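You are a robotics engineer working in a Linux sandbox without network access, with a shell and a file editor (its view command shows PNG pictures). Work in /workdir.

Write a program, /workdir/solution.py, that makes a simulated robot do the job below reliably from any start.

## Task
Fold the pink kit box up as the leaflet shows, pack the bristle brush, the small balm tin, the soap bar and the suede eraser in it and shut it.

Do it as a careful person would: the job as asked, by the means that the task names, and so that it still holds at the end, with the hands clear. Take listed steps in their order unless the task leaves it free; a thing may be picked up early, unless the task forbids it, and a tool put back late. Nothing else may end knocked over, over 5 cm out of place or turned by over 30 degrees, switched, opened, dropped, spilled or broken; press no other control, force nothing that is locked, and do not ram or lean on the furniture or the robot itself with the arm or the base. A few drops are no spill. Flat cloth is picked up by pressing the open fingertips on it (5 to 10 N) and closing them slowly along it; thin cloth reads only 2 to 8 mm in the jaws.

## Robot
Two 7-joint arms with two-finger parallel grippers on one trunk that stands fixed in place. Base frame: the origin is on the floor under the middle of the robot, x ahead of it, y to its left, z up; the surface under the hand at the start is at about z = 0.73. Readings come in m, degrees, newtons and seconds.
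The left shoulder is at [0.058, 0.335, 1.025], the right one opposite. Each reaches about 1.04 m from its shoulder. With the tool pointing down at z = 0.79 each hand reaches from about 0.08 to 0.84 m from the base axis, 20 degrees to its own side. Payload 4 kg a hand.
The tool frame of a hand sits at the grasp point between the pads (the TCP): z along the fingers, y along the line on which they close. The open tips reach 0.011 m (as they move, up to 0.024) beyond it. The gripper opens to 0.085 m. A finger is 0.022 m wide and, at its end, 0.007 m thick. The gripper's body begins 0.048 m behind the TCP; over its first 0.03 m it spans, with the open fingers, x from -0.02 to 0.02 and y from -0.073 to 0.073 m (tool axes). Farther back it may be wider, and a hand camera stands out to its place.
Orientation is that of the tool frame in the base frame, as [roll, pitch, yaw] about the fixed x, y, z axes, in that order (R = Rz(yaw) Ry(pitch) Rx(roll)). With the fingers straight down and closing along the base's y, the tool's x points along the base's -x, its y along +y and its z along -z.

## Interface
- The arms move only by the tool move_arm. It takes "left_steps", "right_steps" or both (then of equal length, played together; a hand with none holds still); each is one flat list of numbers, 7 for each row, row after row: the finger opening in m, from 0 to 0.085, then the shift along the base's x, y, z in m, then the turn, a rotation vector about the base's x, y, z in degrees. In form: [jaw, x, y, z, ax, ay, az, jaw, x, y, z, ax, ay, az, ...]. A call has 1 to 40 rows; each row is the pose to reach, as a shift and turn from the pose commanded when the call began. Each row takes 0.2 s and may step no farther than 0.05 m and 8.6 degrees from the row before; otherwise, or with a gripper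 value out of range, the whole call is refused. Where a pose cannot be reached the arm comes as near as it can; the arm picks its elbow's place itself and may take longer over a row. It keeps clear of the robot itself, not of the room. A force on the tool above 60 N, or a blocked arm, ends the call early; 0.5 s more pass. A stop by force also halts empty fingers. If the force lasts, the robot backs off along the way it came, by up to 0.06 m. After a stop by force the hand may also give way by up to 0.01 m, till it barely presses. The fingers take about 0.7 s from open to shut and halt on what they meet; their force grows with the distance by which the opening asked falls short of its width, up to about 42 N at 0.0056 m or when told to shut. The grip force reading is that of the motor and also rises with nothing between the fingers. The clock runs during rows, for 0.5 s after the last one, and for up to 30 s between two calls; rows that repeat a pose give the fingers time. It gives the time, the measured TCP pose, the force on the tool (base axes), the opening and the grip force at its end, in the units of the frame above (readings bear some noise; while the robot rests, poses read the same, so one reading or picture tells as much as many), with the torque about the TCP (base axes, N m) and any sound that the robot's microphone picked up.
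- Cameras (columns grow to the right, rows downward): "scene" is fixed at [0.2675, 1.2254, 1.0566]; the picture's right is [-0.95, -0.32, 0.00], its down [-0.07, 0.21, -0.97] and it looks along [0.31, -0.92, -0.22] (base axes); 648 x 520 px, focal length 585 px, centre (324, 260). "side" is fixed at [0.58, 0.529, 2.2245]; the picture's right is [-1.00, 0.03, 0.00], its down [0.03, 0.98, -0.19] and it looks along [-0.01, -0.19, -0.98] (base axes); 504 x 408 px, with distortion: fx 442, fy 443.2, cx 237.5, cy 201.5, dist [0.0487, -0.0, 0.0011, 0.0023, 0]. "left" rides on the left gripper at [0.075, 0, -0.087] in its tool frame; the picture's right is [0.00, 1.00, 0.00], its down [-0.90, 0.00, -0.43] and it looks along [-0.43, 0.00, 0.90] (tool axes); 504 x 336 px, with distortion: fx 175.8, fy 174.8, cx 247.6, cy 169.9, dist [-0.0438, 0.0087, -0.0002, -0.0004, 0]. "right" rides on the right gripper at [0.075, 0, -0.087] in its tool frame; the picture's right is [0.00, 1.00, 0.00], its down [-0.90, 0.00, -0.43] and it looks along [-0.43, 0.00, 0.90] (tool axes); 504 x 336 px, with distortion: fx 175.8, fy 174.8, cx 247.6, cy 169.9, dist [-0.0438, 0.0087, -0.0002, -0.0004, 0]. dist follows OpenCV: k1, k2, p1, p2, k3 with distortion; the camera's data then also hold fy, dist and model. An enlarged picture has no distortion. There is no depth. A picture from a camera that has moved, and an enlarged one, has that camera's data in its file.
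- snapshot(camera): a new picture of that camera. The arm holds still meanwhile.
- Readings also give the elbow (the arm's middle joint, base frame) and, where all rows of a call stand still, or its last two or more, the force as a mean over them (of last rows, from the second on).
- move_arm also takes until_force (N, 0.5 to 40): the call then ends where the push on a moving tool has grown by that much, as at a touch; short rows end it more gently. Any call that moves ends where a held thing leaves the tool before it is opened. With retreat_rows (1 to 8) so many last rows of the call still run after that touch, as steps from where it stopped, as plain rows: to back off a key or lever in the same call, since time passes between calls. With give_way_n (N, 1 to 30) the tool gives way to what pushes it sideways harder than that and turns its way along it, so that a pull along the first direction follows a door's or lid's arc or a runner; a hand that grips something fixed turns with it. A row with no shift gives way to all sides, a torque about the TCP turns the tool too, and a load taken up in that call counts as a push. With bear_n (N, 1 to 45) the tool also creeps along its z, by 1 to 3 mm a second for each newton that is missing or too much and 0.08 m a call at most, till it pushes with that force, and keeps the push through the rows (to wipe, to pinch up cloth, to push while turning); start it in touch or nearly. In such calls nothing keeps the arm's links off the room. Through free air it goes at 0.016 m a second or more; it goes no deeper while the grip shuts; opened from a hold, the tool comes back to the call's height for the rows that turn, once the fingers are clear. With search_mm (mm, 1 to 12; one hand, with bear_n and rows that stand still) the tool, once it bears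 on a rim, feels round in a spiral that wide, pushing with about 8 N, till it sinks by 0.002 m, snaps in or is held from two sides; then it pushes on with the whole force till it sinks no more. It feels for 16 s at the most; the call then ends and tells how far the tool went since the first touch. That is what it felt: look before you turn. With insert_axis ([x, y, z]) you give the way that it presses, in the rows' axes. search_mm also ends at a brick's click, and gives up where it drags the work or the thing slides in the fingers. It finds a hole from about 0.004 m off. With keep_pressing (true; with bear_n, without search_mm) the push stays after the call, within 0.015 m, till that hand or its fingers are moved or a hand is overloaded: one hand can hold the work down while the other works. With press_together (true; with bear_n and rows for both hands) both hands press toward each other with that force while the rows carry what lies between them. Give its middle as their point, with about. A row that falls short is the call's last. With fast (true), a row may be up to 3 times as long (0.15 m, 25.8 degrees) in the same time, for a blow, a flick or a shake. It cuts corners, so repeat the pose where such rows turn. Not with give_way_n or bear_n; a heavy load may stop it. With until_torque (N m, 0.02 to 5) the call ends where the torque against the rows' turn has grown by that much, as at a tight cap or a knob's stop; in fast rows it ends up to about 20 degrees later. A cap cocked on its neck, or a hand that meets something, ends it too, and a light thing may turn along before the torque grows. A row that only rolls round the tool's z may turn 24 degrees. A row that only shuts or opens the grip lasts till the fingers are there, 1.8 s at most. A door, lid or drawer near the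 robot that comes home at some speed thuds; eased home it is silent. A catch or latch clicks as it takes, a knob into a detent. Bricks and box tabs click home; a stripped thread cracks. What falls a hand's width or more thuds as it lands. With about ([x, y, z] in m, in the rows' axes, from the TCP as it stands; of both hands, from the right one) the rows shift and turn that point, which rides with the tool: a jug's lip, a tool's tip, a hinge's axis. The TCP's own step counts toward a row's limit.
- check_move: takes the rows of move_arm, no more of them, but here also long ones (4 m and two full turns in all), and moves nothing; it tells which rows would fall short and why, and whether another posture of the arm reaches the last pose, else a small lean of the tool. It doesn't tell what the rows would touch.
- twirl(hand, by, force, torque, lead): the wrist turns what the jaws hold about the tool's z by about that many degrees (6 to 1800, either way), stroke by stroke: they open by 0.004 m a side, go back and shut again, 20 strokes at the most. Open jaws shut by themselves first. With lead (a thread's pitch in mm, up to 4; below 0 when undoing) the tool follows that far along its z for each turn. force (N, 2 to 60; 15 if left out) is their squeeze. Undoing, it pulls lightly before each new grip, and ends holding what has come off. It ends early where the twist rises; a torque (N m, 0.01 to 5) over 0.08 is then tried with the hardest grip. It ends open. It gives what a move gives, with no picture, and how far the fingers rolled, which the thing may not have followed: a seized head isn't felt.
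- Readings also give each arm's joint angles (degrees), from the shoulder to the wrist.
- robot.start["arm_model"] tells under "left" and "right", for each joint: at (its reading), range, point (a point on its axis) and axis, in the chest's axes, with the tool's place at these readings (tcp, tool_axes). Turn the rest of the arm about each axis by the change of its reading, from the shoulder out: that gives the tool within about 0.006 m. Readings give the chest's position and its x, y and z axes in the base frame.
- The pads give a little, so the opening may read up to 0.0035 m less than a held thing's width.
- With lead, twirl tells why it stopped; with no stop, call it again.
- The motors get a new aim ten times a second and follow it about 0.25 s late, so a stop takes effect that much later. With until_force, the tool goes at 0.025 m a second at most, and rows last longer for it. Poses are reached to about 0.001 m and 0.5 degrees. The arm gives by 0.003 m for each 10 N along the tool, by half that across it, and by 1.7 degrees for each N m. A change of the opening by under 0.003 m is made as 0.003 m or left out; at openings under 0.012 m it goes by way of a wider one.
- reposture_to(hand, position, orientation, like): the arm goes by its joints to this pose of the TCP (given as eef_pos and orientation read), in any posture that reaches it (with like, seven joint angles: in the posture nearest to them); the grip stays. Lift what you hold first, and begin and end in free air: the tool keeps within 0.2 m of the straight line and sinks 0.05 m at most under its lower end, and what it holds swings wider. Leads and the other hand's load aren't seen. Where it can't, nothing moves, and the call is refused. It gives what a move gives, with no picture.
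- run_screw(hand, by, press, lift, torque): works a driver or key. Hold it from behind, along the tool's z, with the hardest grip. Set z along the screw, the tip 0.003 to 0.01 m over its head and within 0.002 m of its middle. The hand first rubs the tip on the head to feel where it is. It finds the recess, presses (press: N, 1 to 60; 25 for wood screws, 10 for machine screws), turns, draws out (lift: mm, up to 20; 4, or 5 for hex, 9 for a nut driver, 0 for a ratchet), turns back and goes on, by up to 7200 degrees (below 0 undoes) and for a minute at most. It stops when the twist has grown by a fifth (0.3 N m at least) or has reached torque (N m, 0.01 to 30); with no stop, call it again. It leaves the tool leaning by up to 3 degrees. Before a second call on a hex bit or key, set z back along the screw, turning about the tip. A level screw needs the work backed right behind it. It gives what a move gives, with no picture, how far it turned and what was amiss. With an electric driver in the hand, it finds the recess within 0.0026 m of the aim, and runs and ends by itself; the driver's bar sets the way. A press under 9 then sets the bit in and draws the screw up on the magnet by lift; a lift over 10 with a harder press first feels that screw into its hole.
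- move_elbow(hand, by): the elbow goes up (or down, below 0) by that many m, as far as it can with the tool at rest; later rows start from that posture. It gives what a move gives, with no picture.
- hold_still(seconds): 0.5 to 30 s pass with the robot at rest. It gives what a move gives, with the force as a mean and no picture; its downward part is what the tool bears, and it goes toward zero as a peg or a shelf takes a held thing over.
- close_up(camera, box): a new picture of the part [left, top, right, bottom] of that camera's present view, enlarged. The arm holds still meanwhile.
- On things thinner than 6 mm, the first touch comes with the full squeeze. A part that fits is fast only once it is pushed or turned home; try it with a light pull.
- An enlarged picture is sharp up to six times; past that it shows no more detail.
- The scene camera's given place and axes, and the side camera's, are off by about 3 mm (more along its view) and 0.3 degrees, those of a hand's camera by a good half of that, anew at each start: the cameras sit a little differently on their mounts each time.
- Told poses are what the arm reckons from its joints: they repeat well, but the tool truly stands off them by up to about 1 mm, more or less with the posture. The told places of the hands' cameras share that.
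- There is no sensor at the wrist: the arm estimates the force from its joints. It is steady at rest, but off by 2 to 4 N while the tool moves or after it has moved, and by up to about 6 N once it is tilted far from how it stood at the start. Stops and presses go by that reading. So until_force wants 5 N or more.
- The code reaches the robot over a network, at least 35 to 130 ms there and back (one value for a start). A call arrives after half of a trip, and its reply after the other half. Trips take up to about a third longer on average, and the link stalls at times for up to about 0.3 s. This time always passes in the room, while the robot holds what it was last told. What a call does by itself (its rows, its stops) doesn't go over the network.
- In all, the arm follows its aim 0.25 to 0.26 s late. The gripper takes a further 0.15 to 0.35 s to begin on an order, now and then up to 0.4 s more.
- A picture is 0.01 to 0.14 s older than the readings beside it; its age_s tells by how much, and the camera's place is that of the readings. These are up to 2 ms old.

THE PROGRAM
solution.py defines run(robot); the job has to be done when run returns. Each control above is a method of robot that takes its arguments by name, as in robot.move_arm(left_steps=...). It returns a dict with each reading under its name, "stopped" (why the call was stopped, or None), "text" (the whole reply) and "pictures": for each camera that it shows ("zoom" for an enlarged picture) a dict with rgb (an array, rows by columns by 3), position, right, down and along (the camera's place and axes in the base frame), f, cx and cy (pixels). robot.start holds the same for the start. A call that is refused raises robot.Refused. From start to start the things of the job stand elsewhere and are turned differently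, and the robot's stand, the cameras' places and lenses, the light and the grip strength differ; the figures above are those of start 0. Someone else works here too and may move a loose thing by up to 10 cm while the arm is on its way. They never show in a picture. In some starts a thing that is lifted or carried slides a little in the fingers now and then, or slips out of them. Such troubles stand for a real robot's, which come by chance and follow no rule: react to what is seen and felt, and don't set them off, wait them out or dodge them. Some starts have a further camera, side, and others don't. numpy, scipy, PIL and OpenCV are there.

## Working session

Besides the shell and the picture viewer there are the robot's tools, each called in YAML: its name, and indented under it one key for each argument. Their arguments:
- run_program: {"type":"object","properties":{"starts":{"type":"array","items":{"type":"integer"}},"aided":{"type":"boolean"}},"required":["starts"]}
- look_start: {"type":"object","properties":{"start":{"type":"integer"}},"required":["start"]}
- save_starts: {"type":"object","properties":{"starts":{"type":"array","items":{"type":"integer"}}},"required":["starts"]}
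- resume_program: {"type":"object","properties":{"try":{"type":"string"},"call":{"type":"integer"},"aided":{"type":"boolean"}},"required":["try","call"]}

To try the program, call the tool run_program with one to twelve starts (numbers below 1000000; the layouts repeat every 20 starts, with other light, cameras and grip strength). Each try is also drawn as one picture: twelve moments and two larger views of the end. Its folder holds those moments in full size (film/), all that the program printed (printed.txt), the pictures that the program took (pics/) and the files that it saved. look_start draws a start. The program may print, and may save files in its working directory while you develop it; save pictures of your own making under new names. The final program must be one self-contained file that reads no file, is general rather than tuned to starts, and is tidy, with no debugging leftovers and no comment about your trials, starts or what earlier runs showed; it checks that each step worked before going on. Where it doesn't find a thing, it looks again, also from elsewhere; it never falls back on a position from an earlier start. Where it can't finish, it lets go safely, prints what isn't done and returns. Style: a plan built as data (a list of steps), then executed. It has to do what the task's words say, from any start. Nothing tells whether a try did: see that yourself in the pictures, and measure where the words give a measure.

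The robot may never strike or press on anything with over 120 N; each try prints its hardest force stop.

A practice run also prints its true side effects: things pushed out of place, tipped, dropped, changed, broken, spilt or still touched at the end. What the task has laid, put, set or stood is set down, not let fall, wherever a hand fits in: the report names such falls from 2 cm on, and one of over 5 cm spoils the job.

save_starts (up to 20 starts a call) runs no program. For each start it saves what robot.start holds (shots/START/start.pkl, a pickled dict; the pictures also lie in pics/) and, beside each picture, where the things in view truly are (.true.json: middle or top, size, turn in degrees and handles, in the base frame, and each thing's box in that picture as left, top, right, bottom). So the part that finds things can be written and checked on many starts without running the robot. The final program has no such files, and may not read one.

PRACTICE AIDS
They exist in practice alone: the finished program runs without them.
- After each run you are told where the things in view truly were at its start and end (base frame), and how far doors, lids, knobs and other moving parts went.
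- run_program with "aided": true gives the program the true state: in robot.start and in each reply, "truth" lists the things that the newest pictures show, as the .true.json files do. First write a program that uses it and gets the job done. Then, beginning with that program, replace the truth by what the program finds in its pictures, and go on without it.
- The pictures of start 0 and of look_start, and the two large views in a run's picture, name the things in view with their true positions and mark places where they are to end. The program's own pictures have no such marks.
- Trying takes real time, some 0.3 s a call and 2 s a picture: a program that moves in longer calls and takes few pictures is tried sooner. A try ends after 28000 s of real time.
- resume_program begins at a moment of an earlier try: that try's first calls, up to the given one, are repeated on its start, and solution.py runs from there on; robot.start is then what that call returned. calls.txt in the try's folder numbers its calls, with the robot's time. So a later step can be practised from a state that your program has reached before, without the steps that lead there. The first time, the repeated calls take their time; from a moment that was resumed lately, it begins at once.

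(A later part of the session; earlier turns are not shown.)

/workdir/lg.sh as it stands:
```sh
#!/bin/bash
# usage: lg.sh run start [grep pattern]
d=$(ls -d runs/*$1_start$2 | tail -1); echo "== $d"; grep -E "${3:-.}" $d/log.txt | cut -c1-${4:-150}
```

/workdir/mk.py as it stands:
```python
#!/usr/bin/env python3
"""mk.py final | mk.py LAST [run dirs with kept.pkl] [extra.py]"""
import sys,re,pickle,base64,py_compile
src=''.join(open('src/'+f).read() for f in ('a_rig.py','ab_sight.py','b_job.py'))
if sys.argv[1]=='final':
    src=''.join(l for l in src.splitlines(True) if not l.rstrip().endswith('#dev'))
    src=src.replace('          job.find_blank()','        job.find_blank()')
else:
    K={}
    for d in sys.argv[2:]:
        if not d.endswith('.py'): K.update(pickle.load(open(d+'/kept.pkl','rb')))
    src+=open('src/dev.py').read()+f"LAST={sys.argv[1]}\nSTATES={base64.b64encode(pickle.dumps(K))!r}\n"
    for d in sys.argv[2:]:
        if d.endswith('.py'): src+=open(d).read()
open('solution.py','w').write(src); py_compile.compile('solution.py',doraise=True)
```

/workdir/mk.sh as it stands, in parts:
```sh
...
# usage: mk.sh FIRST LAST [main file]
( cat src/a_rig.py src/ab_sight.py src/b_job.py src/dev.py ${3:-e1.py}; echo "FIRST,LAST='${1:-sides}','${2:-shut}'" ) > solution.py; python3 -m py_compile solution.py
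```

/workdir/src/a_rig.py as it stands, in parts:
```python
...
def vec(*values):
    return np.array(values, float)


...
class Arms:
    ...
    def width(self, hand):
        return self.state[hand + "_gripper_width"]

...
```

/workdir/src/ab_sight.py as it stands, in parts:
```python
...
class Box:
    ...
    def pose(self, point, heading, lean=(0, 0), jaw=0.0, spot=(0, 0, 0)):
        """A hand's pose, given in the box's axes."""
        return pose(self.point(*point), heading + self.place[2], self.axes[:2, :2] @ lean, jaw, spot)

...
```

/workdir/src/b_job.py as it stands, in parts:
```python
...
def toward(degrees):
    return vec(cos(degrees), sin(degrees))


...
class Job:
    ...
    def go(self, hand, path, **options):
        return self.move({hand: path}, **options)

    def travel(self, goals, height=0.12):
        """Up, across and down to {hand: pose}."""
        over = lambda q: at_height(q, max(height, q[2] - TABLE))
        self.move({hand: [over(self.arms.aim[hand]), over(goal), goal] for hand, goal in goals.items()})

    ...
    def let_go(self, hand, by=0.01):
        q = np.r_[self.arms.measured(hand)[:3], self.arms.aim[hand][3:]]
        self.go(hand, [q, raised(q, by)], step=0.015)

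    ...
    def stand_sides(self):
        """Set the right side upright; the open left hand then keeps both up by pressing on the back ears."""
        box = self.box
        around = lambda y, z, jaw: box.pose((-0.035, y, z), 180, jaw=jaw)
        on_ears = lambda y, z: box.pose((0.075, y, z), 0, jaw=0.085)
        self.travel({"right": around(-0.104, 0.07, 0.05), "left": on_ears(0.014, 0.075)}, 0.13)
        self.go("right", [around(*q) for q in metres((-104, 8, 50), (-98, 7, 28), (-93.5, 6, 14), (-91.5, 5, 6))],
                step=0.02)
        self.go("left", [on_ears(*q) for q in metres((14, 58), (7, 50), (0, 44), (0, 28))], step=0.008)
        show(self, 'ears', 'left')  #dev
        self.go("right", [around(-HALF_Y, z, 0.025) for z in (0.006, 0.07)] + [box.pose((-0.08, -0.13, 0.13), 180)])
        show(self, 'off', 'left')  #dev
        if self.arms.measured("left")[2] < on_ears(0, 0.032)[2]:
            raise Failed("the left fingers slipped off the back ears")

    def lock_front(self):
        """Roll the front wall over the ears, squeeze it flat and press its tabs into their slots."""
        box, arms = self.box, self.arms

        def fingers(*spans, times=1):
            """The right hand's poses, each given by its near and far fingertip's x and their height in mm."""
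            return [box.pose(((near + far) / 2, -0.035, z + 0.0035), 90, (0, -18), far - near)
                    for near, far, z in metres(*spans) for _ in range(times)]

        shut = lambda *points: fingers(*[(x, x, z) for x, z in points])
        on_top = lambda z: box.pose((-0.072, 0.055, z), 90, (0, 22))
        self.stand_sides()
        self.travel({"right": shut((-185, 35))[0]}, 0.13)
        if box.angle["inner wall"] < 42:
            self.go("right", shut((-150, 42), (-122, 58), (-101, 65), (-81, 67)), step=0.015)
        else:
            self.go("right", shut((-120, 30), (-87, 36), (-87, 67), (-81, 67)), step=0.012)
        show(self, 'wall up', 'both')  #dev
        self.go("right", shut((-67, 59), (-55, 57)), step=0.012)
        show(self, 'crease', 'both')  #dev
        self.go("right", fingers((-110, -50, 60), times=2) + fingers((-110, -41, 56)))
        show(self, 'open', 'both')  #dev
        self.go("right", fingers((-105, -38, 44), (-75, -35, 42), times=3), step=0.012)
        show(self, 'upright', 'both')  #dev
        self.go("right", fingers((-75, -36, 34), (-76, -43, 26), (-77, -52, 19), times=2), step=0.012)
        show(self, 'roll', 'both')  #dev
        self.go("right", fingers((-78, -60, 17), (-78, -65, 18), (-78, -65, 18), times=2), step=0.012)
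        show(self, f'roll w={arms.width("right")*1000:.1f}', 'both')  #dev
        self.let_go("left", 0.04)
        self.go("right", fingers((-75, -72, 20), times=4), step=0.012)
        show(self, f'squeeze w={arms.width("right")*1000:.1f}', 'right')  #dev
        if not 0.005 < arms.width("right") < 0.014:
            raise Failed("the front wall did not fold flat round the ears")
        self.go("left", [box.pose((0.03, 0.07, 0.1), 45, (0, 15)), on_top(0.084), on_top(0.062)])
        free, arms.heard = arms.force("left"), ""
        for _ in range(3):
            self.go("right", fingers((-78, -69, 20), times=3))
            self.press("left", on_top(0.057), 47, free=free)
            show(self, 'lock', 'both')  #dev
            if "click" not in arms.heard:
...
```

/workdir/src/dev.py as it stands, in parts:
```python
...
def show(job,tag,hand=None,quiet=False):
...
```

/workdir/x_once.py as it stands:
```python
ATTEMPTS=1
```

```bash
cd /workdir && python3 - <<'EOF'
p='src/b_job.py'; s=open(p).read()
a=s.index('''        self.travel({"right": shut((-185, 35))[0]}, 0.13)''')
b=s.index('''        self.go("right", fingers((-78, -60, 17)''')
s=s[:a]+'''        self.travel({"right": far((-185, 50))[0]}, 0.13)
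        self.go("right", far((-158, 56), (-135, 75), (-106, 90), (-64, 90)), step=0.015)
        show(self, 'wall up', 'both')  #dev
        self.go("right", far((-53, 82), (-44, 68), (-41, 58)), step=0.012)
        show(self, 'level', 'both')  #dev
        self.go("right", far((-40, 50), (-41, 43)), step=0.012)
        show(self, 'below', 'both')  #dev
        self.go("right", fingers((-76, -39, 42), times=3), step=0.012)
        show(self, 'upright', 'both')  #dev
        self.go("right", fingers((-76, -38, 34), (-77, -43, 26), (-77, -52, 19), times=2), step=0.012)
        show(self, 'roll', 'both')  #dev
'''+s[b:]
s=s.replace('''        shut = lambda *points: fingers(*[(x, x, z) for x, z in points])
''','''        far = lambda *points: fingers(*[(x - 46, x, z) for x, z in points])
''')
open(p,'w').write(s)
EOF
./mk.py 6 runs/055_start{65,68,76,77,79} x_once.py
```

```text
(no output)
```

resume_program:
  try: "055_start76"
  call: 94
  aided: true

```text
start 76: the program ran to its end; ended at 226 s after 29 calls; force stops 0; side effects: none; picture: runs/057_start76/film.png
truly, at the start (base frame, m): pink kit box middle [0.435, 0.155, 0.731], turned -90.0 degrees; bristle brush middle [0.505, -0.16, 0.749], turned -90.0 degrees; pink kit box inside top [0.437, 0.155, 0.733], turned -90.0 degrees; small balm tin middle [0.43, -0.095, 0.748], turned -90.0 degrees; soap bar middle [0.425, -0.188, 0.748], turned -86.0 degrees; suede eraser middle [0.352, -0.13, 0.747], turned -95.0 degrees; goods board middle [0.43, -0.14, 0.734], turned -90.0 degrees; pink kit box left side middle [0.435, 0.271, 0.731], turned to 0.0 degrees (shut 90.0, open 0.0); pink kit box front wall middle [0.334, 0.155, 0.731], turned to -0.0 degrees (shut 90.0, open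 0.0); pink kit box back wall middle [0.537, 0.155, 0.731], turned to -0.0 degrees (shut 90.0, open 0.0); pink kit box wall top middle [0.306, 0.155, 0.731], turned to -0.0 degrees (shut 90.0, open 0.0); pink kit box left front ear middle [0.333, 0.271, 0.731], turned to -0.0 degrees (shut 90.0, open 0.0); pink kit box left back ear middle [0.536, 0.271, 0.731], turned to 0.0 degrees (shut 90.0, open 0.0); pink kit box right side middle [0.435, 0.039, 0.731], turned to 0.0 degrees (shut 90.0, open 0.0); pink kit box inner wall middle [0.279, 0.155, 0.731], turned to 0.0 degrees (shut 90.0, open 0.0); pink kit box right front ear middle [0.333, 0.039, 0.731], turned to -0.0 degrees (shut 90.0, open 0.0)
truly, at the end (base frame, m): pink kit box middle [0.44, 0.155, 0.732], turned -90.0 degrees; bristle brush middle [0.505, -0.16, 0.749], turned -90.0 degrees; pink kit box inside top [0.442, 0.155, 0.733], turned -90.0 degrees; small balm tin middle [0.43, -0.095, 0.748], turned -90.0 degrees; soap bar middle [0.425, -0.188, 0.748], turned -86.0 degrees; suede eraser middle [0.352, -0.13, 0.747], turned -95.0 degrees; pink kit box left back ear middle [0.516, 0.219, 0.756], turned to 84.8 degrees (shut 90.0, open 0.0); pink kit box left side middle [0.441, 0.246, 0.756], turned to 89.7 degrees (shut 90.0, open 0.0); pink kit box right back ear middle [0.516, 0.09, 0.756], turned to 84.7 degrees (shut 90.0, open 0.0); pink kit box right side middle [0.44, 0.063, 0.756], turned to 89.7 degrees (shut 90.0, open 0.0); pink kit box wall top middle [0.367, 0.155, 0.78], turned to 92.8 degrees (shut 90.0, open 0.0); pink kit box right front ear middle [0.367, 0.092, 0.756], turned to 89.6 degrees (shut 90.0, open 0.0); pink kit box inner wall middle [0.371, 0.155, 0.756], turned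 to 86.3 degrees (shut 90.0, open 0.0); pink kit box back wall middle [0.542, 0.154, 0.732], turned to 0.0 degrees (shut 90.0, open 0.0); pink kit box front wall middle [0.364, 0.155, 0.756], turned to 89.4 degrees (shut 90.0, open 0.0); pink kit box left lid wing middle [0.641, 0.26, 0.732], turned to 0.0 degrees (shut 90.0, open 0.0)
truly, parts that move: pink kit box left side turns from 90 (shut) to 0 (open) degrees: 0 at the start, 0 to 92 on the way, 89.7 at the end; pink kit box front wall turns from 90 (shut) to 0 (open) degrees: -0 at the start, -0 to 90.7 on the way, 89.4 at the end; pink kit box back wall turns from 90 (shut) to 0 (open) degrees: -0 at the start, -0.7 to 2.9 on the way, 0 at the end; pink kit box wall top turns from 90 (shut) to 0 (open) degrees: -0 at the start, -0 to 94.3 on the way, 92.8 at the end; pink kit box left front ear turns from 90 (shut) to 0 (open) degrees: -0 at the start, -0 to 90.2 on the way, 89.6 at the end; pink kit box left back ear turns from 90 (shut) to 0 (open) degrees: 0 at the start, 0 to 89 on the way, 84.8 at the end; pink kit box right side turns from 90 (shut) to 0 (open) degrees: 0 at the start, 0 to 92 on the way, 89.7 at the end; pink kit box inner wall turns from 90 (shut) to 0 (open) degrees: 0 at the start, 0 to 136.7 on the way, 86.3 at the end
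```

```bash
cd /workdir; ./lg.sh 057 76 . 170
```

```text
== runs/057_start76
[3] == flat  t=171 [435.3 154.6  -0. ] m0.98  err [-0.5 -0.1 -0.1]
[6] ears: sL=92 sR=91 fw=36 in=19 box 436,155,0 |l z36 e2,-1,6 F-0,-0,10
[7] off: sL=92 sR=92 fw?=36 in?=19 box 436,155,0 |l z33 e1,-0,4 F-2,-0,9
[9] wall up: sL=92 sR=92 fw=88 top=7 in=28 bw=3 box 436,155,0 tilt 3 |l z33 e1,-0,4 F-1,0,8 |r z93 e-1,-0,0 F-4,1,2
[10] level: sL=92 sR=92 fw=90 top=17 in=58 box 436,155,0 |l z32 e1,-0,3 F-2,0,7 |r z64 e2,1,4 F-3,0,6
[11] below: sL=92 sR=92 fw=90 top=16 in=89 box 436,155,0 |l z32 e1,-0,3 F-2,0,8 |r z49 e2,1,3 F-1,-0,7
[12] upright: sL=92 sR=92 fw=90 top=15 in=96 box 437,154,1 |l z32 e1,-0,3 F-1,-0,7 |r z47 e-0,1,3 F-4,-0,6
   STOP 13 row 6 (right hand): the held thing left the tool; the commanded pose is now the measured o
[14] roll: sL=92 sR=92 fw=90 top=12 in=137 box 437,154,0 |l z32 e2,-1,3 F0,-0,8 |r z23 e1,1,2 F-3,2,5
[15] roll w=18.5: sL=92 sR=92 fw=91 top=25 in=135 box 434,154,0 |l z32 e1,-1,2 F-1,-0,9 |r z22 e2,0,1 F0,2,2
   STOP 16 row 4 (left hand): the held thing left the tool; the commanded pose is now the measured on
[18] squeeze w=13.2: sL=92 sR=92 fw=91 top=40 in=130 box 433,151,-1 |r z22 e-0,-0,0 F-2,-0,0
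   STOP 21 row 3 (right hand): the held thing left the tool; the commanded pose is now the measured o
   NOTE 21 heard: click, click
[23] lock: sL=90 sR=90 fw=90 top=94 in=86 box 435,153,0 |l z52 e4,-1,18 F1,-0,50 |r z22 e-0,-0,0 F-1,-2,0
[24] home: sL=90 sR=90 fw=90 top=94 in=86 box 435,153,0 |l z52 e4,-1,18 F1,-0,50 |r z15 e-1,0,-0 F-2,-1,2
[29] == lock_front  t=226 [440.3 154.5  -0.1] m0.98 fw=89/89 top=90/93 in=89/86 sL=90/90 sR=90/90 err [-0.1 -0.1  0.2]
```

```bash
cd /workdir && python3 - <<'EOF'
p='src/b_job.py'; s=open(p).read()
a=s.index('''        far = lambda *points''')
b=s.index('''        self.let_go("left", 0.04)''')
s=s[:a]+'''        def pushing(angles, shift=(0, 0)):
            """The span in which the far fingertip bears near the inner wall's edge, the front being bent so."""
            x, z = (48.5, 7, 36) @ toward(180 - np.cumsum(angles)).T + (-79.5, 1.5) + shift
            return x - 44, x, z

        on_top = lambda z: box.pose((-0.072, 0.055, z), 90, (0, 22))
        rest = vec(*[box.angle[name] for name in ("front wall", "wall top", "inner wall")])
        upright = vec(90, rest[1] + 7, rest[2] + 8)
        start, = fingers(pushing(rest, (-28, 0 if rest.sum() > 90 else -10)))
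        self.stand_sides()
        self.travel({"right": start}, 0.13)
        self.go("right", fingers(*map(pushing, np.linspace(rest, upright, 5))), step=0.015)
        show(self, 'wall up', 'both')  #dev
        self.go("right", fingers(*map(pushing, np.linspace(upright, (90, 15, 96), 6))), step=0.012)
        show(self, 'below', 'both')  #dev
        self.go("right", fingers((-76, -41, 42), times=3), step=0.012)
        show(self, 'upright', 'both')  #dev
        self.go("right", fingers((-76, -41, 36), (-77, -47, 29), (-77, -55, 23), times=2), step=0.012)
        show(self, 'roll', 'both')  #dev
        self.go("right", fingers((-78, -62, 20), (-78, -65, 19), (-78, -65, 19), times=2), step=0.012)
        show(self, f'roll w={arms.width("right")*1000:.1f}', 'both')  #dev
'''+s[b:]
s=s.replace('''if not 0.005 < arms.width("right") < 0.014:''','''if not 0.005 < arms.width("right") < 0.017:''')
s=s.replace('''on_ears(0, 0.032)[2]''','''on_ears(0, 0.03)[2]''')
open(p,'w').write(s)
EOF
./mk.py 6 runs/055_start{65,68,76,77,79} x_once.py
```

```text
(no output)
```

run_program:
  starts: [65,68,77,79,69,70,82]
  aided: true

```text
start 65: the program ran to its end; ended at 224 s after 120 calls; force stops 0; side effects: none; picture: runs/058_start65/film.png
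truly, at the start (base frame, m): pink kit box middle [0.464, 0.113, 0.731], turned -89.0 degrees; bristle brush middle [0.505, -0.21, 0.749], turned -90.0 degrees; pink kit box inside top [0.466, 0.113, 0.733], turned -89.0 degrees; small balm tin middle [0.43, -0.145, 0.748], turned -90.0 degrees; soap bar middle [0.425, -0.238, 0.748], turned -86.0 degrees; suede eraser middle [0.352, -0.18, 0.747], turned -95.0 degrees; pink kit box back wall middle [0.565, 0.114, 0.731], turned to -0.0 degrees (shut 90.0, open 0.0); goods board middle [0.43, -0.19, 0.734], turned -90.0 degrees; pink kit box left back ear middle [0.563, 0.23, 0.731], turned to 0.0 degrees (shut 90.0, open 0.0); pink kit box right back ear middle [0.567, -0.002, 0.731], turned to 0.0 degrees (shut 90.0, open 0.0); pink kit box left side middle [0.462, 0.229, 0.731], turned to 0.0 degrees (shut 90.0, open 0.0); pink kit box lid middle [0.661, 0.116, 0.731], turned to 0.0 degrees (shut 90.0, open 0.0); pink kit box right side middle [0.466, -0.004, 0.731], turned to 0.0 degrees (shut 90.0, open 0.0); pink kit box left lid wing middle [0.663, 0.222, 0.731], turned to 0.0 degrees (shut 90.0, open 0.0); pink kit box front wall middle [0.363, 0.111, 0.731], turned to -0.0 degrees (shut 90.0, open 0.0); pink kit box right lid wing middle [0.666, 0.01, 0.731], turned to 0.0 degrees (shut 90.0, open 0.0)
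truly, at the end (base frame, m): pink kit box middle [0.469, 0.112, 0.731], turned -90.0 degrees; bristle brush middle [0.505, -0.21, 0.749], turned -90.0 degrees; pink kit box inside top [0.471, 0.112, 0.733], turned -90.0 degrees; small balm tin middle [0.43, -0.145, 0.748], turned -90.0 degrees; soap bar middle [0.425, -0.238, 0.748], turned -86.0 degrees; suede eraser middle [0.352, -0.18, 0.747], turned -95.0 degrees; pink kit box left side middle [0.469, 0.204, 0.756], turned to 89.3 degrees (shut 90.0, open 0.0); pink kit box left back ear middle [0.543, 0.176, 0.756], turned to 88.8 degrees (shut 90.0, open 0.0); pink kit box right back ear middle [0.543, 0.048, 0.756], turned to 88.7 degrees (shut 90.0, open 0.0); pink kit box right side middle [0.469, 0.02, 0.756], turned to 89.3 degrees (shut 90.0, open 0.0); pink kit box wall top middle [0.396, 0.112, 0.781], turned to 89.2 degrees (shut 90.0, open 0.0); pink kit box left front ear middle [0.396, 0.175, 0.756], turned to 89.6 degrees (shut 90.0, open 0.0); pink kit box right front ear middle [0.396, 0.05, 0.756], turned to 89.6 degrees (shut 90.0, open 0.0); pink kit box inner wall middle [0.4, 0.112, 0.756], turned to 89.9 degrees (shut 90.0, open 0.0); pink kit box back wall middle [0.571, 0.112, 0.731], turned to -0.0 degrees (shut 90.0, open 0.0); pink kit box front wall middle [0.392, 0.112, 0.756], turned to 89.4 degrees (shut 90.0, open 0.0)
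truly, parts that move: pink kit box back wall turns from 90 (shut) to 0 (open) degrees: -0 at the start, -0.2 to 4.4 on the way, -0 at the end; pink kit box left back ear turns from 90 (shut) to 0 (open) degrees: 0 at the start, -4.7 to 172 on the way, 88.8 at the end; pink kit box right back ear turns from 90 (shut) to 0 (open) degrees: 0 at the start, -4.2 to 171.6 on the way, 88.7 at the end; pink kit box left side turns from 90 (shut) to 0 (open) degrees: 0 at the start, 0 to 137.2 on the way, 89.3 at the end; pink kit box lid turns from 90 (shut) to 0 (open) degrees: 0 at the start, 0 to 0 on the way, -0 at the end; pink kit box right side turns from 90 (shut) to 0 (open) degrees: 0 at the start, 0 to 137 on the way, 89.3 at the end; pink kit box left lid wing turns from 90 (shut) to 0 (open) degrees: 0 at the start, 0 to 0 on the way, 0 at the end; pink kit box front wall turns from 90 (shut) to 0 (open) degrees: -0 at the start, -0.1 to 90.7 on the way, 89.4 at the end

start 68: the program ran to its end; ended at 234 s after 126 calls; force stops 0; side effects: none; picture: runs/058_start68/film.png
truly, at the start (base frame, m): pink kit box middle [0.504, 0.112, 0.731], turned -87.0 degrees; bristle brush middle [0.555, -0.21, 0.749], turned -90.0 degrees; pink kit box inside top [0.505, 0.113, 0.733], turned -87.0 degrees; small balm tin middle [0.48, -0.145, 0.748], turned -90.0 degrees; soap bar middle [0.475, -0.238, 0.748], turned -86.0 degrees; suede eraser middle [0.402, -0.18, 0.747], turned -95.0 degrees; goods board middle [0.48, -0.19, 0.734], turned -90.0 degrees; pink kit box back wall middle [0.605, 0.117, 0.731], turned to -0.0 degrees (shut 90.0, open 0.0); pink kit box right side middle [0.509, -0.004, 0.731], turned to 0.0 degrees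 (shut 90.0, open 0.0); pink kit box left side middle [0.498, 0.228, 0.731], turned to 0.0 degrees (shut 90.0, open 0.0); pink kit box front wall middle [0.402, 0.108, 0.731], turned to -0.0 degrees (shut 90.0, open 0.0); pink kit box right back ear middle [0.61, 0.001, 0.731], turned to 0.0 degrees (shut 90.0, open 0.0); pink kit box left back ear middle [0.599, 0.233, 0.731], turned to 0.0 degrees (shut 90.0, open 0.0); pink kit box wall top middle [0.375, 0.106, 0.731], turned to -0.0 degrees (shut 90.0, open 0.0); pink kit box lid middle [0.701, 0.122, 0.731], turned to 0.0 degrees (shut 90.0, open 0.0); pink kit box right front ear middle [0.407, -0.008, 0.731], turned to -0.0 degrees (shut 90.0, open 0.0)
truly, at the end (base frame, m): pink kit box middle [0.514, 0.118, 0.732], turned -87.0 degrees; bristle brush middle [0.555, -0.21, 0.749], turned -90.0 degrees; pink kit box inside top [0.516, 0.118, 0.733], turned -87.0 degrees; small balm tin middle [0.48, -0.145, 0.748], turned -90.0 degrees; soap bar middle [0.475, -0.238, 0.748], turned -86.0 degrees; suede eraser middle [0.402, -0.18, 0.747], turned -95.0 degrees; pink kit box left side middle [0.51, 0.209, 0.756], turned to 89.8 degrees (shut 90.0, open 0.0); pink kit box left back ear middle [0.584, 0.185, 0.756], turned to 91.6 degrees (shut 90.0, open 0.0); pink kit box right side middle [0.519, 0.026, 0.756], turned to 89.8 degrees (shut 90.0, open 0.0); pink kit box right back ear middle [0.591, 0.057, 0.756], turned to 89.1 degrees (shut 90.0, open 0.0); pink kit box wall top middle [0.441, 0.114, 0.78], turned to 93.1 degrees (shut 90.0, open 0.0); pink kit box left front ear middle [0.438, 0.176, 0.756], turned to 89.6 degrees (shut 90.0, open 0.0); pink kit box inner wall middle [0.445, 0.114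, 0.756], turned to 86.0 degrees (shut 90.0, open 0.0); pink kit box front wall middle [0.438, 0.114, 0.756], turned to 89.4 degrees (shut 90.0, open 0.0); pink kit box back wall middle [0.616, 0.122, 0.732], turned to -0.0 degrees (shut 90.0, open 0.0); pink kit box left lid wing middle [0.71, 0.232, 0.732], turned to 0.0 degrees (shut 90.0, open 0.0)
truly, parts that move: pink kit box back wall turns from 90 (shut) to 0 (open) degrees: -0 at the start, -0.8 to 3.7 on the way, -0 at the end; pink kit box right side turns from 90 (shut) to 0 (open) degrees: 0 at the start, 0 to 137.3 on the way, 89.8 at the end; pink kit box left side turns from 90 (shut) to 0 (open) degrees: 0 at the start, 0 to 137.1 on the way, 89.8 at the end; pink kit box front wall turns from 90 (shut) to 0 (open) degrees: -0 at the start, -0.1 to 90.7 on the way, 89.4 at the end; pink kit box right back ear turns from 90 (shut) to 0 (open) degrees: 0 at the start, -4.8 to 171.5 on the way, 89.1 at the end; pink kit box left back ear turns from 90 (shut) to 0 (open) degrees: 0 at the start, -4.4 to 172 on the way, 91.6 at the end; pink kit box wall top turns from 90 (shut) to 0 (open) degrees: -0 at the start, -0 to 94.5 on the way, 93.1 at the end; pink kit box lid turns from 90 (shut) to 0 (open) degrees: 0 at the start, 0 to 0 on the way, -0 at the end

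start 77: the program ran to its end; ended at 225 s after 120 calls; force stops 0; side effects: none; picture: runs/058_start77/film.png
truly, at the start (base frame, m): pink kit box middle [0.435, 0.155, 0.731], turned -90.0 degrees; bristle brush middle [0.505, -0.16, 0.749], turned -90.0 degrees; pink kit box inside top [0.437, 0.155, 0.733], turned -90.0 degrees; small balm tin middle [0.43, -0.095, 0.748], turned -90.0 degrees; soap bar middle [0.425, -0.188, 0.748], turned -86.0 degrees; suede eraser middle [0.352, -0.13, 0.747], turned -95.0 degrees; pink kit box back wall middle [0.537, 0.155, 0.731], turned to -0.0 degrees (shut 90.0, open 0.0); pink kit box lid middle [0.633, 0.155, 0.731], turned to 0.0 degrees (shut 90.0, open 0.0); pink kit box left back ear middle [0.536, 0.271, 0.731], turned to 0.0 degrees (shut 90.0, open 0.0); pink kit box right back ear middle [0.536, 0.039, 0.731], turned to 0.0 degrees (shut 90.0, open 0.0); pink kit box left side middle [0.435, 0.271, 0.731], turned to 0.0 degrees (shut 90.0, open 0.0); pink kit box right side middle [0.435, 0.039, 0.731], turned to 0.0 degrees (shut 90.0, open 0.0); pink kit box left lid wing middle [0.636, 0.261, 0.731], turned to 0.0 degrees (shut 90.0, open 0.0); pink kit box right lid wing middle [0.636, 0.049, 0.731], turned to 0.0 degrees (shut 90.0, open 0.0); goods board middle [0.43, -0.14, 0.734], turned -90.0 degrees; pink kit box front wall middle [0.334, 0.155, 0.731], turned to -0.0 degrees (shut 90.0, open 0.0)
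truly, at the end (base frame, m): pink kit box middle [0.442, 0.159, 0.732], turned -89.0 degrees; bristle brush middle [0.505, -0.16, 0.749], turned -90.0 degrees; pink kit box inside top [0.444, 0.159, 0.733], turned -89.0 degrees; small balm tin middle [0.43, -0.095, 0.748], turned -90.0 degrees; soap bar middle [0.425, -0.188, 0.748], turned -86.0 degrees; suede eraser middle [0.352, -0.13, 0.747], turned -95.0 degrees; pink kit box left back ear middle [0.516, 0.224, 0.756], turned to 85.5 degrees (shut 90.0, open 0.0); pink kit box right side middle [0.444, 0.067, 0.756], turned to 89.7 degrees (shut 90.0, open 0.0); pink kit box left side middle [0.44, 0.25, 0.756], turned to 89.7 degrees (shut 90.0, open 0.0); pink kit box right back ear middle [0.518, 0.096, 0.756], turned to 85.5 degrees (shut 90.0, open 0.0); pink kit box wall top middle [0.368, 0.157, 0.78], turned to 92.5 degrees (shut 90.0, open 0.0); pink kit box right front ear middle [0.37, 0.095, 0.756], turned to 89.6 degrees (shut 90.0, open 0.0); pink kit box left front ear middle [0.367, 0.22, 0.756], turned to 89.6 degrees (shut 90.0, open 0.0); pink kit box inner wall middle [0.372, 0.157, 0.756], turned to 86.7 degrees (shut 90.0, open 0.0); pink kit box back wall middle [0.543, 0.16, 0.732], turned to -0.0 degrees (shut 90.0, open 0.0); pink kit box front wall middle [0.365, 0.157, 0.756], turned to 89.4 degrees (shut 90.0, open 0.0)
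truly, parts that move: pink kit box back wall turns from 90 (shut) to 0 (open) degrees: -0 at the start, -0.2 to 4 on the way, -0 at the end; pink kit box lid turns from 90 (shut) to 0 (open) degrees: 0 at the start, 0 to 0 on the way, -0 at the end; pink kit box left back ear turns from 90 (shut) to 0 (open) degrees: 0 at the start, -4.8 to 172 on the way, 85.5 at the end; pink kit box right back ear turns from 90 (shut) to 0 (open) degrees: 0 at the start, -4.8 to 172 on the way, 85.5 at the end; pink kit box left side turns from 90 (shut) to 0 (open) degrees: 0 at the start, 0 to 137.4 on the way, 89.7 at the end; pink kit box right side turns from 90 (shut) to 0 (open) degrees: 0 at the start, 0 to 137.3 on the way, 89.7 at the end; pink kit box left lid wing turns from 90 (shut) to 0 (open) degrees: 0 at the start, 0 to 0 on the way, 0 at the end; pink kit box right lid wing turns from 90 (shut) to 0 (open) degrees: 0 at the start, 0 to 0 on the way, 0 at the end

start 79: the program ran to its end; ended at 232 s after 119 calls; force stops 0; side effects: none; picture: runs/058_start79/film.png
truly, at the start (base frame, m): pink kit box middle [0.435, 0.155, 0.731], turned -90.0 degrees; bristle brush middle [0.505, -0.16, 0.749], turned -90.0 degrees; pink kit box inside top [0.437, 0.155, 0.733], turned -90.0 degrees; small balm tin middle [0.43, -0.095, 0.748], turned -90.0 degrees; soap bar middle [0.425, -0.188, 0.748], turned -86.0 degrees; suede eraser middle [0.352, -0.13, 0.747], turned -95.0 degrees; pink kit box back wall middle [0.537, 0.155, 0.731], turned to -0.0 degrees (shut 90.0, open 0.0); pink kit box left back ear middle [0.536, 0.271, 0.731], turned to 0.0 degrees (shut 90.0, open 0.0); pink kit box left side middle [0.435, 0.271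, 0.731], turned to 0.0 degrees (shut 90.0, open 0.0); pink kit box lid middle [0.633, 0.155, 0.731], turned to 0.0 degrees (shut 90.0, open 0.0); pink kit box left lid wing middle [0.636, 0.261, 0.731], turned to 0.0 degrees (shut 90.0, open 0.0); pink kit box right back ear middle [0.536, 0.039, 0.731], turned to 0.0 degrees (shut 90.0, open 0.0); pink kit box front wall middle [0.334, 0.155, 0.731], turned to -0.0 degrees (shut 90.0, open 0.0); pink kit box left front ear middle [0.333, 0.271, 0.731], turned to -0.0 degrees (shut 90.0, open 0.0); pink kit box right side middle [0.435, 0.039, 0.731], turned to 0.0 degrees (shut 90.0, open 0.0); pink kit box wall top middle [0.306, 0.155, 0.731], turned to -0.0 degrees (shut 90.0, open 0.0)
truly, at the end (base frame, m): pink kit box middle [0.445, 0.16, 0.732], turned -87.0 degrees; bristle brush middle [0.505, -0.16, 0.749], turned -90.0 degrees; pink kit box inside top [0.447, 0.16, 0.733], turned -87.0 degrees; small balm tin middle [0.43, -0.095, 0.748], turned -90.0 degrees; soap bar middle [0.425, -0.188, 0.748], turned -86.0 degrees; suede eraser middle [0.352, -0.13, 0.747], turned -95.0 degrees; pink kit box left back ear middle [0.516, 0.227, 0.756], turned to 87.2 degrees (shut 90.0, open 0.0); pink kit box right side middle [0.45, 0.068, 0.756], turned to 89.8 degrees (shut 90.0, open 0.0); pink kit box right back ear middle [0.522, 0.099, 0.756], turned to 88.3 degrees (shut 90.0, open 0.0); pink kit box left side middle [0.441, 0.251, 0.756], turned to 89.8 degrees (shut 90.0, open 0.0); pink kit box wall top middle [0.372, 0.156, 0.78], turned to 93.5 degrees (shut 90.0, open 0.0); pink kit box right front ear middle [0.375, 0.094, 0.756], turned to 89.6 degrees (shut 90.0, open 0.0); pink kit box left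 front ear middle [0.369, 0.218, 0.756], turned to 89.6 degrees (shut 90.0, open 0.0); pink kit box back wall middle [0.546, 0.165, 0.732], turned to 0.0 degrees (shut 90.0, open 0.0); pink kit box inner wall middle [0.376, 0.156, 0.756], turned to 85.6 degrees (shut 90.0, open 0.0); pink kit box front wall middle [0.368, 0.156, 0.756], turned to 89.4 degrees (shut 90.0, open 0.0)
truly, parts that move: pink kit box back wall turns from 90 (shut) to 0 (open) degrees: -0 at the start, -0.4 to 3.8 on the way, 0 at the end; pink kit box left back ear turns from 90 (shut) to 0 (open) degrees: 0 at the start, -4.6 to 171.5 on the way, 87.2 at the end; pink kit box left side turns from 90 (shut) to 0 (open) degrees: 0 at the start, 0 to 137.1 on the way, 89.8 at the end; pink kit box lid turns from 90 (shut) to 0 (open) degrees: 0 at the start, 0 to 0 on the way, -0 at the end; pink kit box left lid wing turns from 90 (shut) to 0 (open) degrees: 0 at the start, 0 to 0 on the way, 0 at the end; pink kit box right back ear turns from 90 (shut) to 0 (open) degrees: 0 at the start, -4.9 to 171.8 on the way, 88.3 at the end; pink kit box front wall turns from 90 (shut) to 0 (open) degrees: -0 at the start, -0.1 to 90.7 on the way, 89.4 at the end; pink kit box left front ear turns from 90 (shut) to 0 (open) degrees: -0 at the start, -4.6 to 172 on the way, 89.6 at the end

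start 69: the program ran to its end; ended at 231 s after 122 calls; force stops 0; side effects: none; picture: runs/058_start69/film.png
truly, at the start (base frame, m): pink kit box middle [0.562, 0.262, 0.731], turned -92.0 degrees; bristle brush middle [0.605, -0.06, 0.749], turned -90.0 degrees; pink kit box inside top [0.563, 0.262, 0.733], turned -92.0 degrees; small balm tin middle [0.53, 0.005, 0.748], turned -90.0 degrees; soap bar middle [0.525, -0.088, 0.748], turned -86.0 degrees; suede eraser middle [0.452, -0.03, 0.747], turned -95.0 degrees; goods board middle [0.53, -0.04, 0.734], turned -90.0 degrees; pink kit box front wall middle [0.46, 0.266, 0.731], turned to -0.0 degrees (shut 90.0, open 0.0); pink kit box wall top middle [0.432, 0.267, 0.731], turned to -0.0 degrees (shut 90.0, open 0.0); pink kit box right front ear middle [0.455, 0.15, 0.731], turned to -0.0 degrees (shut 90.0, open 0.0); pink kit box right side middle [0.558, 0.146, 0.731], turned to 0.0 degrees (shut 90.0, open 0.0); pink kit box inner wall middle [0.405, 0.267, 0.731], turned to 0.0 degrees (shut 90.0, open 0.0); pink kit box left front ear middle [0.463, 0.382, 0.731], turned to -0.0 degrees (shut 90.0, open 0.0); pink kit box left side middle [0.565, 0.378, 0.731], turned to 0.0 degrees (shut 90.0, open 0.0); pink kit box back wall middle [0.663, 0.259, 0.731], turned to -0.0 degrees (shut 90.0, open 0.0); pink kit box right back ear middle [0.658, 0.143, 0.731], turned to 0.0 degrees (shut 90.0, open 0.0)
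truly, at the end (base frame, m): pink kit box middle [0.569, 0.264, 0.732], turned -93.0 degrees; bristle brush middle [0.605, -0.06, 0.749], turned -90.0 degrees; pink kit box inside top [0.571, 0.264, 0.733], turned -93.0 degrees; small balm tin middle [0.53, 0.005, 0.748], turned -90.0 degrees; soap bar middle [0.525, -0.088, 0.748], turned -86.0 degrees; suede eraser middle [0.452, -0.03, 0.747], turned -95.0 degrees; pink kit box right back ear middle [0.64, 0.196, 0.756], turned to 87.1 degrees (shut 90.0, open 0.0); pink kit box left back ear middle [0.647, 0.324, 0.756], turned to 86.2 degrees (shut 90.0, open 0.0); pink kit box left side middle [0.574, 0.356, 0.756], turned to 89.3 degrees (shut 90.0, open 0.0); pink kit box right side middle [0.564, 0.173, 0.756], turned to 89.3 degrees (shut 90.0, open 0.0); pink kit box wall top middle [0.495, 0.268, 0.781], turned to 88.5 degrees (shut 90.0, open 0.0); pink kit box left front ear middle [0.499, 0.331, 0.756], turned to 89.6 degrees (shut 90.0, open 0.0); pink kit box right front ear middle [0.492, 0.206, 0.756], turned to 89.6 degrees (shut 90.0, open 0.0); pink kit box inner wall middle [0.499, 0.268, 0.757], turned to 90.7 degrees (shut 90.0, open 0.0); pink kit box back wall middle [0.67, 0.259, 0.732], turned to -0.0 degrees (shut 90.0, open 0.0); pink kit box front wall middle [0.492, 0.268, 0.756], turned to 89.4 degrees (shut 90.0, open 0.0)
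truly, parts that move: pink kit box front wall turns from 90 (shut) to 0 (open) degrees: -0 at the start, -0.1 to 90.7 on the way, 89.4 at the end; pink kit box wall top turns from 90 (shut) to 0 (open) degrees: -0 at the start, -0 to 89.7 on the way, 88.5 at the end; pink kit box right front ear turns from 90 (shut) to 0 (open) degrees: -0 at the start, -4.4 to 171 on the way, 89.6 at the end; pink kit box right side turns from 90 (shut) to 0 (open) degrees: 0 at the start, 0 to 137.1 on the way, 89.3 at the end; pink kit box inner wall turns from 90 (shut) to 0 (open) degrees: 0 at the start, 0 to 138.8 on the way, 90.7 at the end; pink kit box left front ear turns from 90 (shut) to 0 (open) degrees: -0 at the start, -2.8 to 171.7 on the way, 89.6 at the end; pink kit box left side turns from 90 (shut) to 0 (open) degrees: 0 at the start, 0 to 136.1 on the way, 89.3 at the end; pink kit box back wall turns from 90 (shut) to 0 (open) degrees: -0 at the start, -0.1 to 3.1 on the way, -0 at the end

start 70: the program ran to its end; ended at 241 s after 123 calls; force stops 0; side effects: none; picture: runs/058_start70/film.png
truly, at the start (base frame, m): pink kit box middle [0.466, 0.163, 0.731], turned -91.0 degrees; bristle brush middle [0.505, -0.16, 0.749], turned -90.0 degrees; pink kit box inside top [0.467, 0.163, 0.733], turned -91.0 degrees; small balm tin middle [0.43, -0.095, 0.748], turned -90.0 degrees; soap bar middle [0.425, -0.188, 0.748], turned -86.0 degrees; suede eraser middle [0.352, -0.13, 0.747], turned -95.0 degrees; pink kit box back wall middle [0.567, 0.161, 0.731], turned to -0.0 degrees (shut 90.0, open 0.0); pink kit box right back ear middle [0.563, 0.045, 0.731], turned to 0.0 degrees (shut 90.0, open 0.0); pink kit box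 right side middle [0.463, 0.047, 0.731], turned to 0.0 degrees (shut 90.0, open 0.0); pink kit box lid middle [0.663, 0.158, 0.731], turned to 0.0 degrees (shut 90.0, open 0.0); pink kit box left back ear middle [0.569, 0.277, 0.731], turned to 0.0 degrees (shut 90.0, open 0.0); goods board middle [0.43, -0.14, 0.734], turned -90.0 degrees; pink kit box left side middle [0.469, 0.28, 0.731], turned to 0.0 degrees (shut 90.0, open 0.0); pink kit box right lid wing middle [0.663, 0.053, 0.731], turned to 0.0 degrees (shut 90.0, open 0.0); pink kit box front wall middle [0.364, 0.166, 0.731], turned to -0.0 degrees (shut 90.0, open 0.0); pink kit box right front ear middle [0.36, 0.05, 0.731], turned to -0.0 degrees (shut 90.0, open 0.0)
truly, at the end (base frame, m): pink kit box middle [0.467, 0.165, 0.732], turned -92.0 degrees; bristle brush middle [0.505, -0.16, 0.749], turned -90.0 degrees; pink kit box inside top [0.469, 0.165, 0.733], turned -92.0 degrees; small balm tin middle [0.43, -0.095, 0.748], turned -90.0 degrees; soap bar middle [0.425, -0.188, 0.748], turned -86.0 degrees; suede eraser middle [0.352, -0.13, 0.747], turned -95.0 degrees; pink kit box right back ear middle [0.538, 0.098, 0.756], turned to 88.9 degrees (shut 90.0, open 0.0); pink kit box left back ear middle [0.543, 0.227, 0.756], turned to 88.4 degrees (shut 90.0, open 0.0); pink kit box left side middle [0.47, 0.257, 0.756], turned to 89.3 degrees (shut 90.0, open 0.0); pink kit box right side middle [0.463, 0.074, 0.756], turned to 89.3 degrees (shut 90.0, open 0.0); pink kit box wall top middle [0.393, 0.168, 0.781], turned to 89.3 degrees (shut 90.0, open 0.0); pink kit box left front ear middle [0.396, 0.23, 0.756], turned to 89.6 degrees (shut 90.0, open 0.0); pink kit box right front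 ear middle [0.391, 0.106, 0.756], turned to 89.6 degrees (shut 90.0, open 0.0); pink kit box back wall middle [0.568, 0.161, 0.732], turned to -0.0 degrees (shut 90.0, open 0.0); pink kit box inner wall middle [0.397, 0.168, 0.756], turned to 89.9 degrees (shut 90.0, open 0.0); pink kit box front wall middle [0.39, 0.168, 0.756], turned to 89.4 degrees (shut 90.0, open 0.0)
truly, parts that move: pink kit box back wall turns from 90 (shut) to 0 (open) degrees: -0 at the start, -0.8 to 3.4 on the way, -0 at the end; pink kit box right back ear turns from 90 (shut) to 0 (open) degrees: 0 at the start, -3.8 to 171.8 on the way, 88.9 at the end; pink kit box right side turns from 90 (shut) to 0 (open) degrees: 0 at the start, 0 to 136.7 on the way, 89.3 at the end; pink kit box lid turns from 90 (shut) to 0 (open) degrees: 0 at the start, 0 to 0 on the way, -0 at the end; pink kit box left back ear turns from 90 (shut) to 0 (open) degrees: 0 at the start, -4.8 to 171.7 on the way, 88.4 at the end; pink kit box left side turns from 90 (shut) to 0 (open) degrees: 0 at the start, 0 to 137.3 on the way, 89.3 at the end; pink kit box right lid wing turns from 90 (shut) to 0 (open) degrees: 0 at the start, 0 to 0 on the way, 0 at the end; pink kit box front wall turns from 90 (shut) to 0 (open) degrees: -0 at the start, -0.1 to 90.7 on the way, 89.4 at the end

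start 82: the program ran to its end; ended at 229 s after 121 calls; force stops 0; side effects: none; picture: runs/058_start82/film.png
truly, at the start (base frame, m): pink kit box middle [0.504, 0.211, 0.731], turned -94.0 degrees; bristle brush middle [0.555, -0.11, 0.749], turned -90.0 degrees; pink kit box inside top [0.506, 0.211, 0.733], turned -94.0 degrees; small balm tin middle [0.48, -0.045, 0.748], turned -90.0 degrees; soap bar middle [0.475, -0.138, 0.748], turned -86.0 degrees; suede eraser middle [0.402, -0.08, 0.747], turned -95.0 degrees; goods board middle [0.48, -0.09, 0.734], turned -90.0 degrees; pink kit box front wall middle [0.403, 0.218, 0.731], turned to -0.0 degrees (shut 90.0, open 0.0); pink kit box right side middle [0.495, 0.095, 0.731], turned to 0.0 degrees (shut 90.0, open 0.0); pink kit box wall top middle [0.375, 0.22, 0.731], turned to -0.0 degrees (shut 90.0, open 0.0); pink kit box right front ear middle [0.393, 0.103, 0.731], turned to -0.0 degrees (shut 90.0, open 0.0); pink kit box right back ear middle [0.596, 0.088, 0.731], turned to 0.0 degrees (shut 90.0, open 0.0); pink kit box inner wall middle [0.348, 0.222, 0.731], turned to 0.0 degrees (shut 90.0, open 0.0); pink kit box left front ear middle [0.41, 0.334, 0.731], turned to -0.0 degrees (shut 90.0, open 0.0); pink kit box left side middle [0.512, 0.327, 0.731], turned to 0.0 degrees (shut 90.0, open 0.0); pink kit box right lid wing middle [0.696, 0.091, 0.731], turned to 0.0 degrees (shut 90.0, open 0.0)
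truly, at the end (base frame, m): pink kit box middle [0.515, 0.219, 0.732], turned -95.0 degrees; bristle brush middle [0.555, -0.11, 0.749], turned -90.0 degrees; pink kit box inside top [0.517, 0.219, 0.733], turned -95.0 degrees; small balm tin middle [0.48, -0.045, 0.748], turned -90.0 degrees; soap bar middle [0.475, -0.138, 0.748], turned -86.0 degrees; suede eraser middle [0.402, -0.08, 0.747], turned -95.0 degrees; pink kit box left side middle [0.523, 0.31, 0.756], turned to 89.2 degrees (shut 90.0, open 0.0); pink kit box left back ear middle [0.595, 0.277, 0.756], turned to 86.3 degrees (shut 90.0, open 0.0); pink kit box right side middle [0.508, 0.127, 0.756], turned to 89.2 degrees (shut 90.0, open 0.0); pink kit box right back ear middle [0.584, 0.149, 0.756], turned to 87.6 degrees (shut 90.0, open 0.0); pink kit box wall top middle [0.442, 0.225, 0.781], turned to 87.4 degrees (shut 90.0, open 0.0); pink kit box left front ear middle [0.447, 0.287, 0.756], turned to 89.6 degrees (shut 90.0, open 0.0); pink kit box right front ear middle [0.437, 0.162, 0.756], turned to 89.6 degrees (shut 90.0, open 0.0); pink kit box inner wall middle [0.446, 0.224, 0.757], turned to 91.7 degrees (shut 90.0, open 0.0); pink kit box front wall middle [0.439, 0.225, 0.756], turned to 89.4 degrees (shut 90.0, open 0.0); pink kit box back wall middle [0.616, 0.211, 0.732], turned to -0.0 degrees (shut 90.0, open 0.0)
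truly, parts that move: pink kit box front wall turns from 90 (shut) to 0 (open) degrees: -0 at the start, -0.1 to 90.7 on the way, 89.4 at the end; pink kit box right side turns from 90 (shut) to 0 (open) degrees: 0 at the start, 0 to 136.8 on the way, 89.2 at the end; pink kit box wall top turns from 90 (shut) to 0 (open) degrees: -0 at the start, -0 to 87.8 on the way, 87.4 at the end; pink kit box right front ear turns from 90 (shut) to 0 (open) degrees: -0 at the start, -4.1 to 171.1 on the way, 89.6 at the end; pink kit box right back ear turns from 90 (shut) to 0 (open) degrees: 0 at the start, -4.1 to 172 on the way, 87.6 at the end; pink kit box inner wall turns from 90 (shut) to 0 (open) degrees: 0 at the start, 0 to 140.2 on the way, 91.7 at the end; pink kit box left front ear turns from 90 (shut) to 0 (open) degrees: -0 at the start, -3.7 to 172 on the way, 89.6 at the end; pink kit box left side turns from 90 (shut) to 0 (open) degrees: 0 at the start, 0 to 136.6 on the way, 89.2 at the end
```

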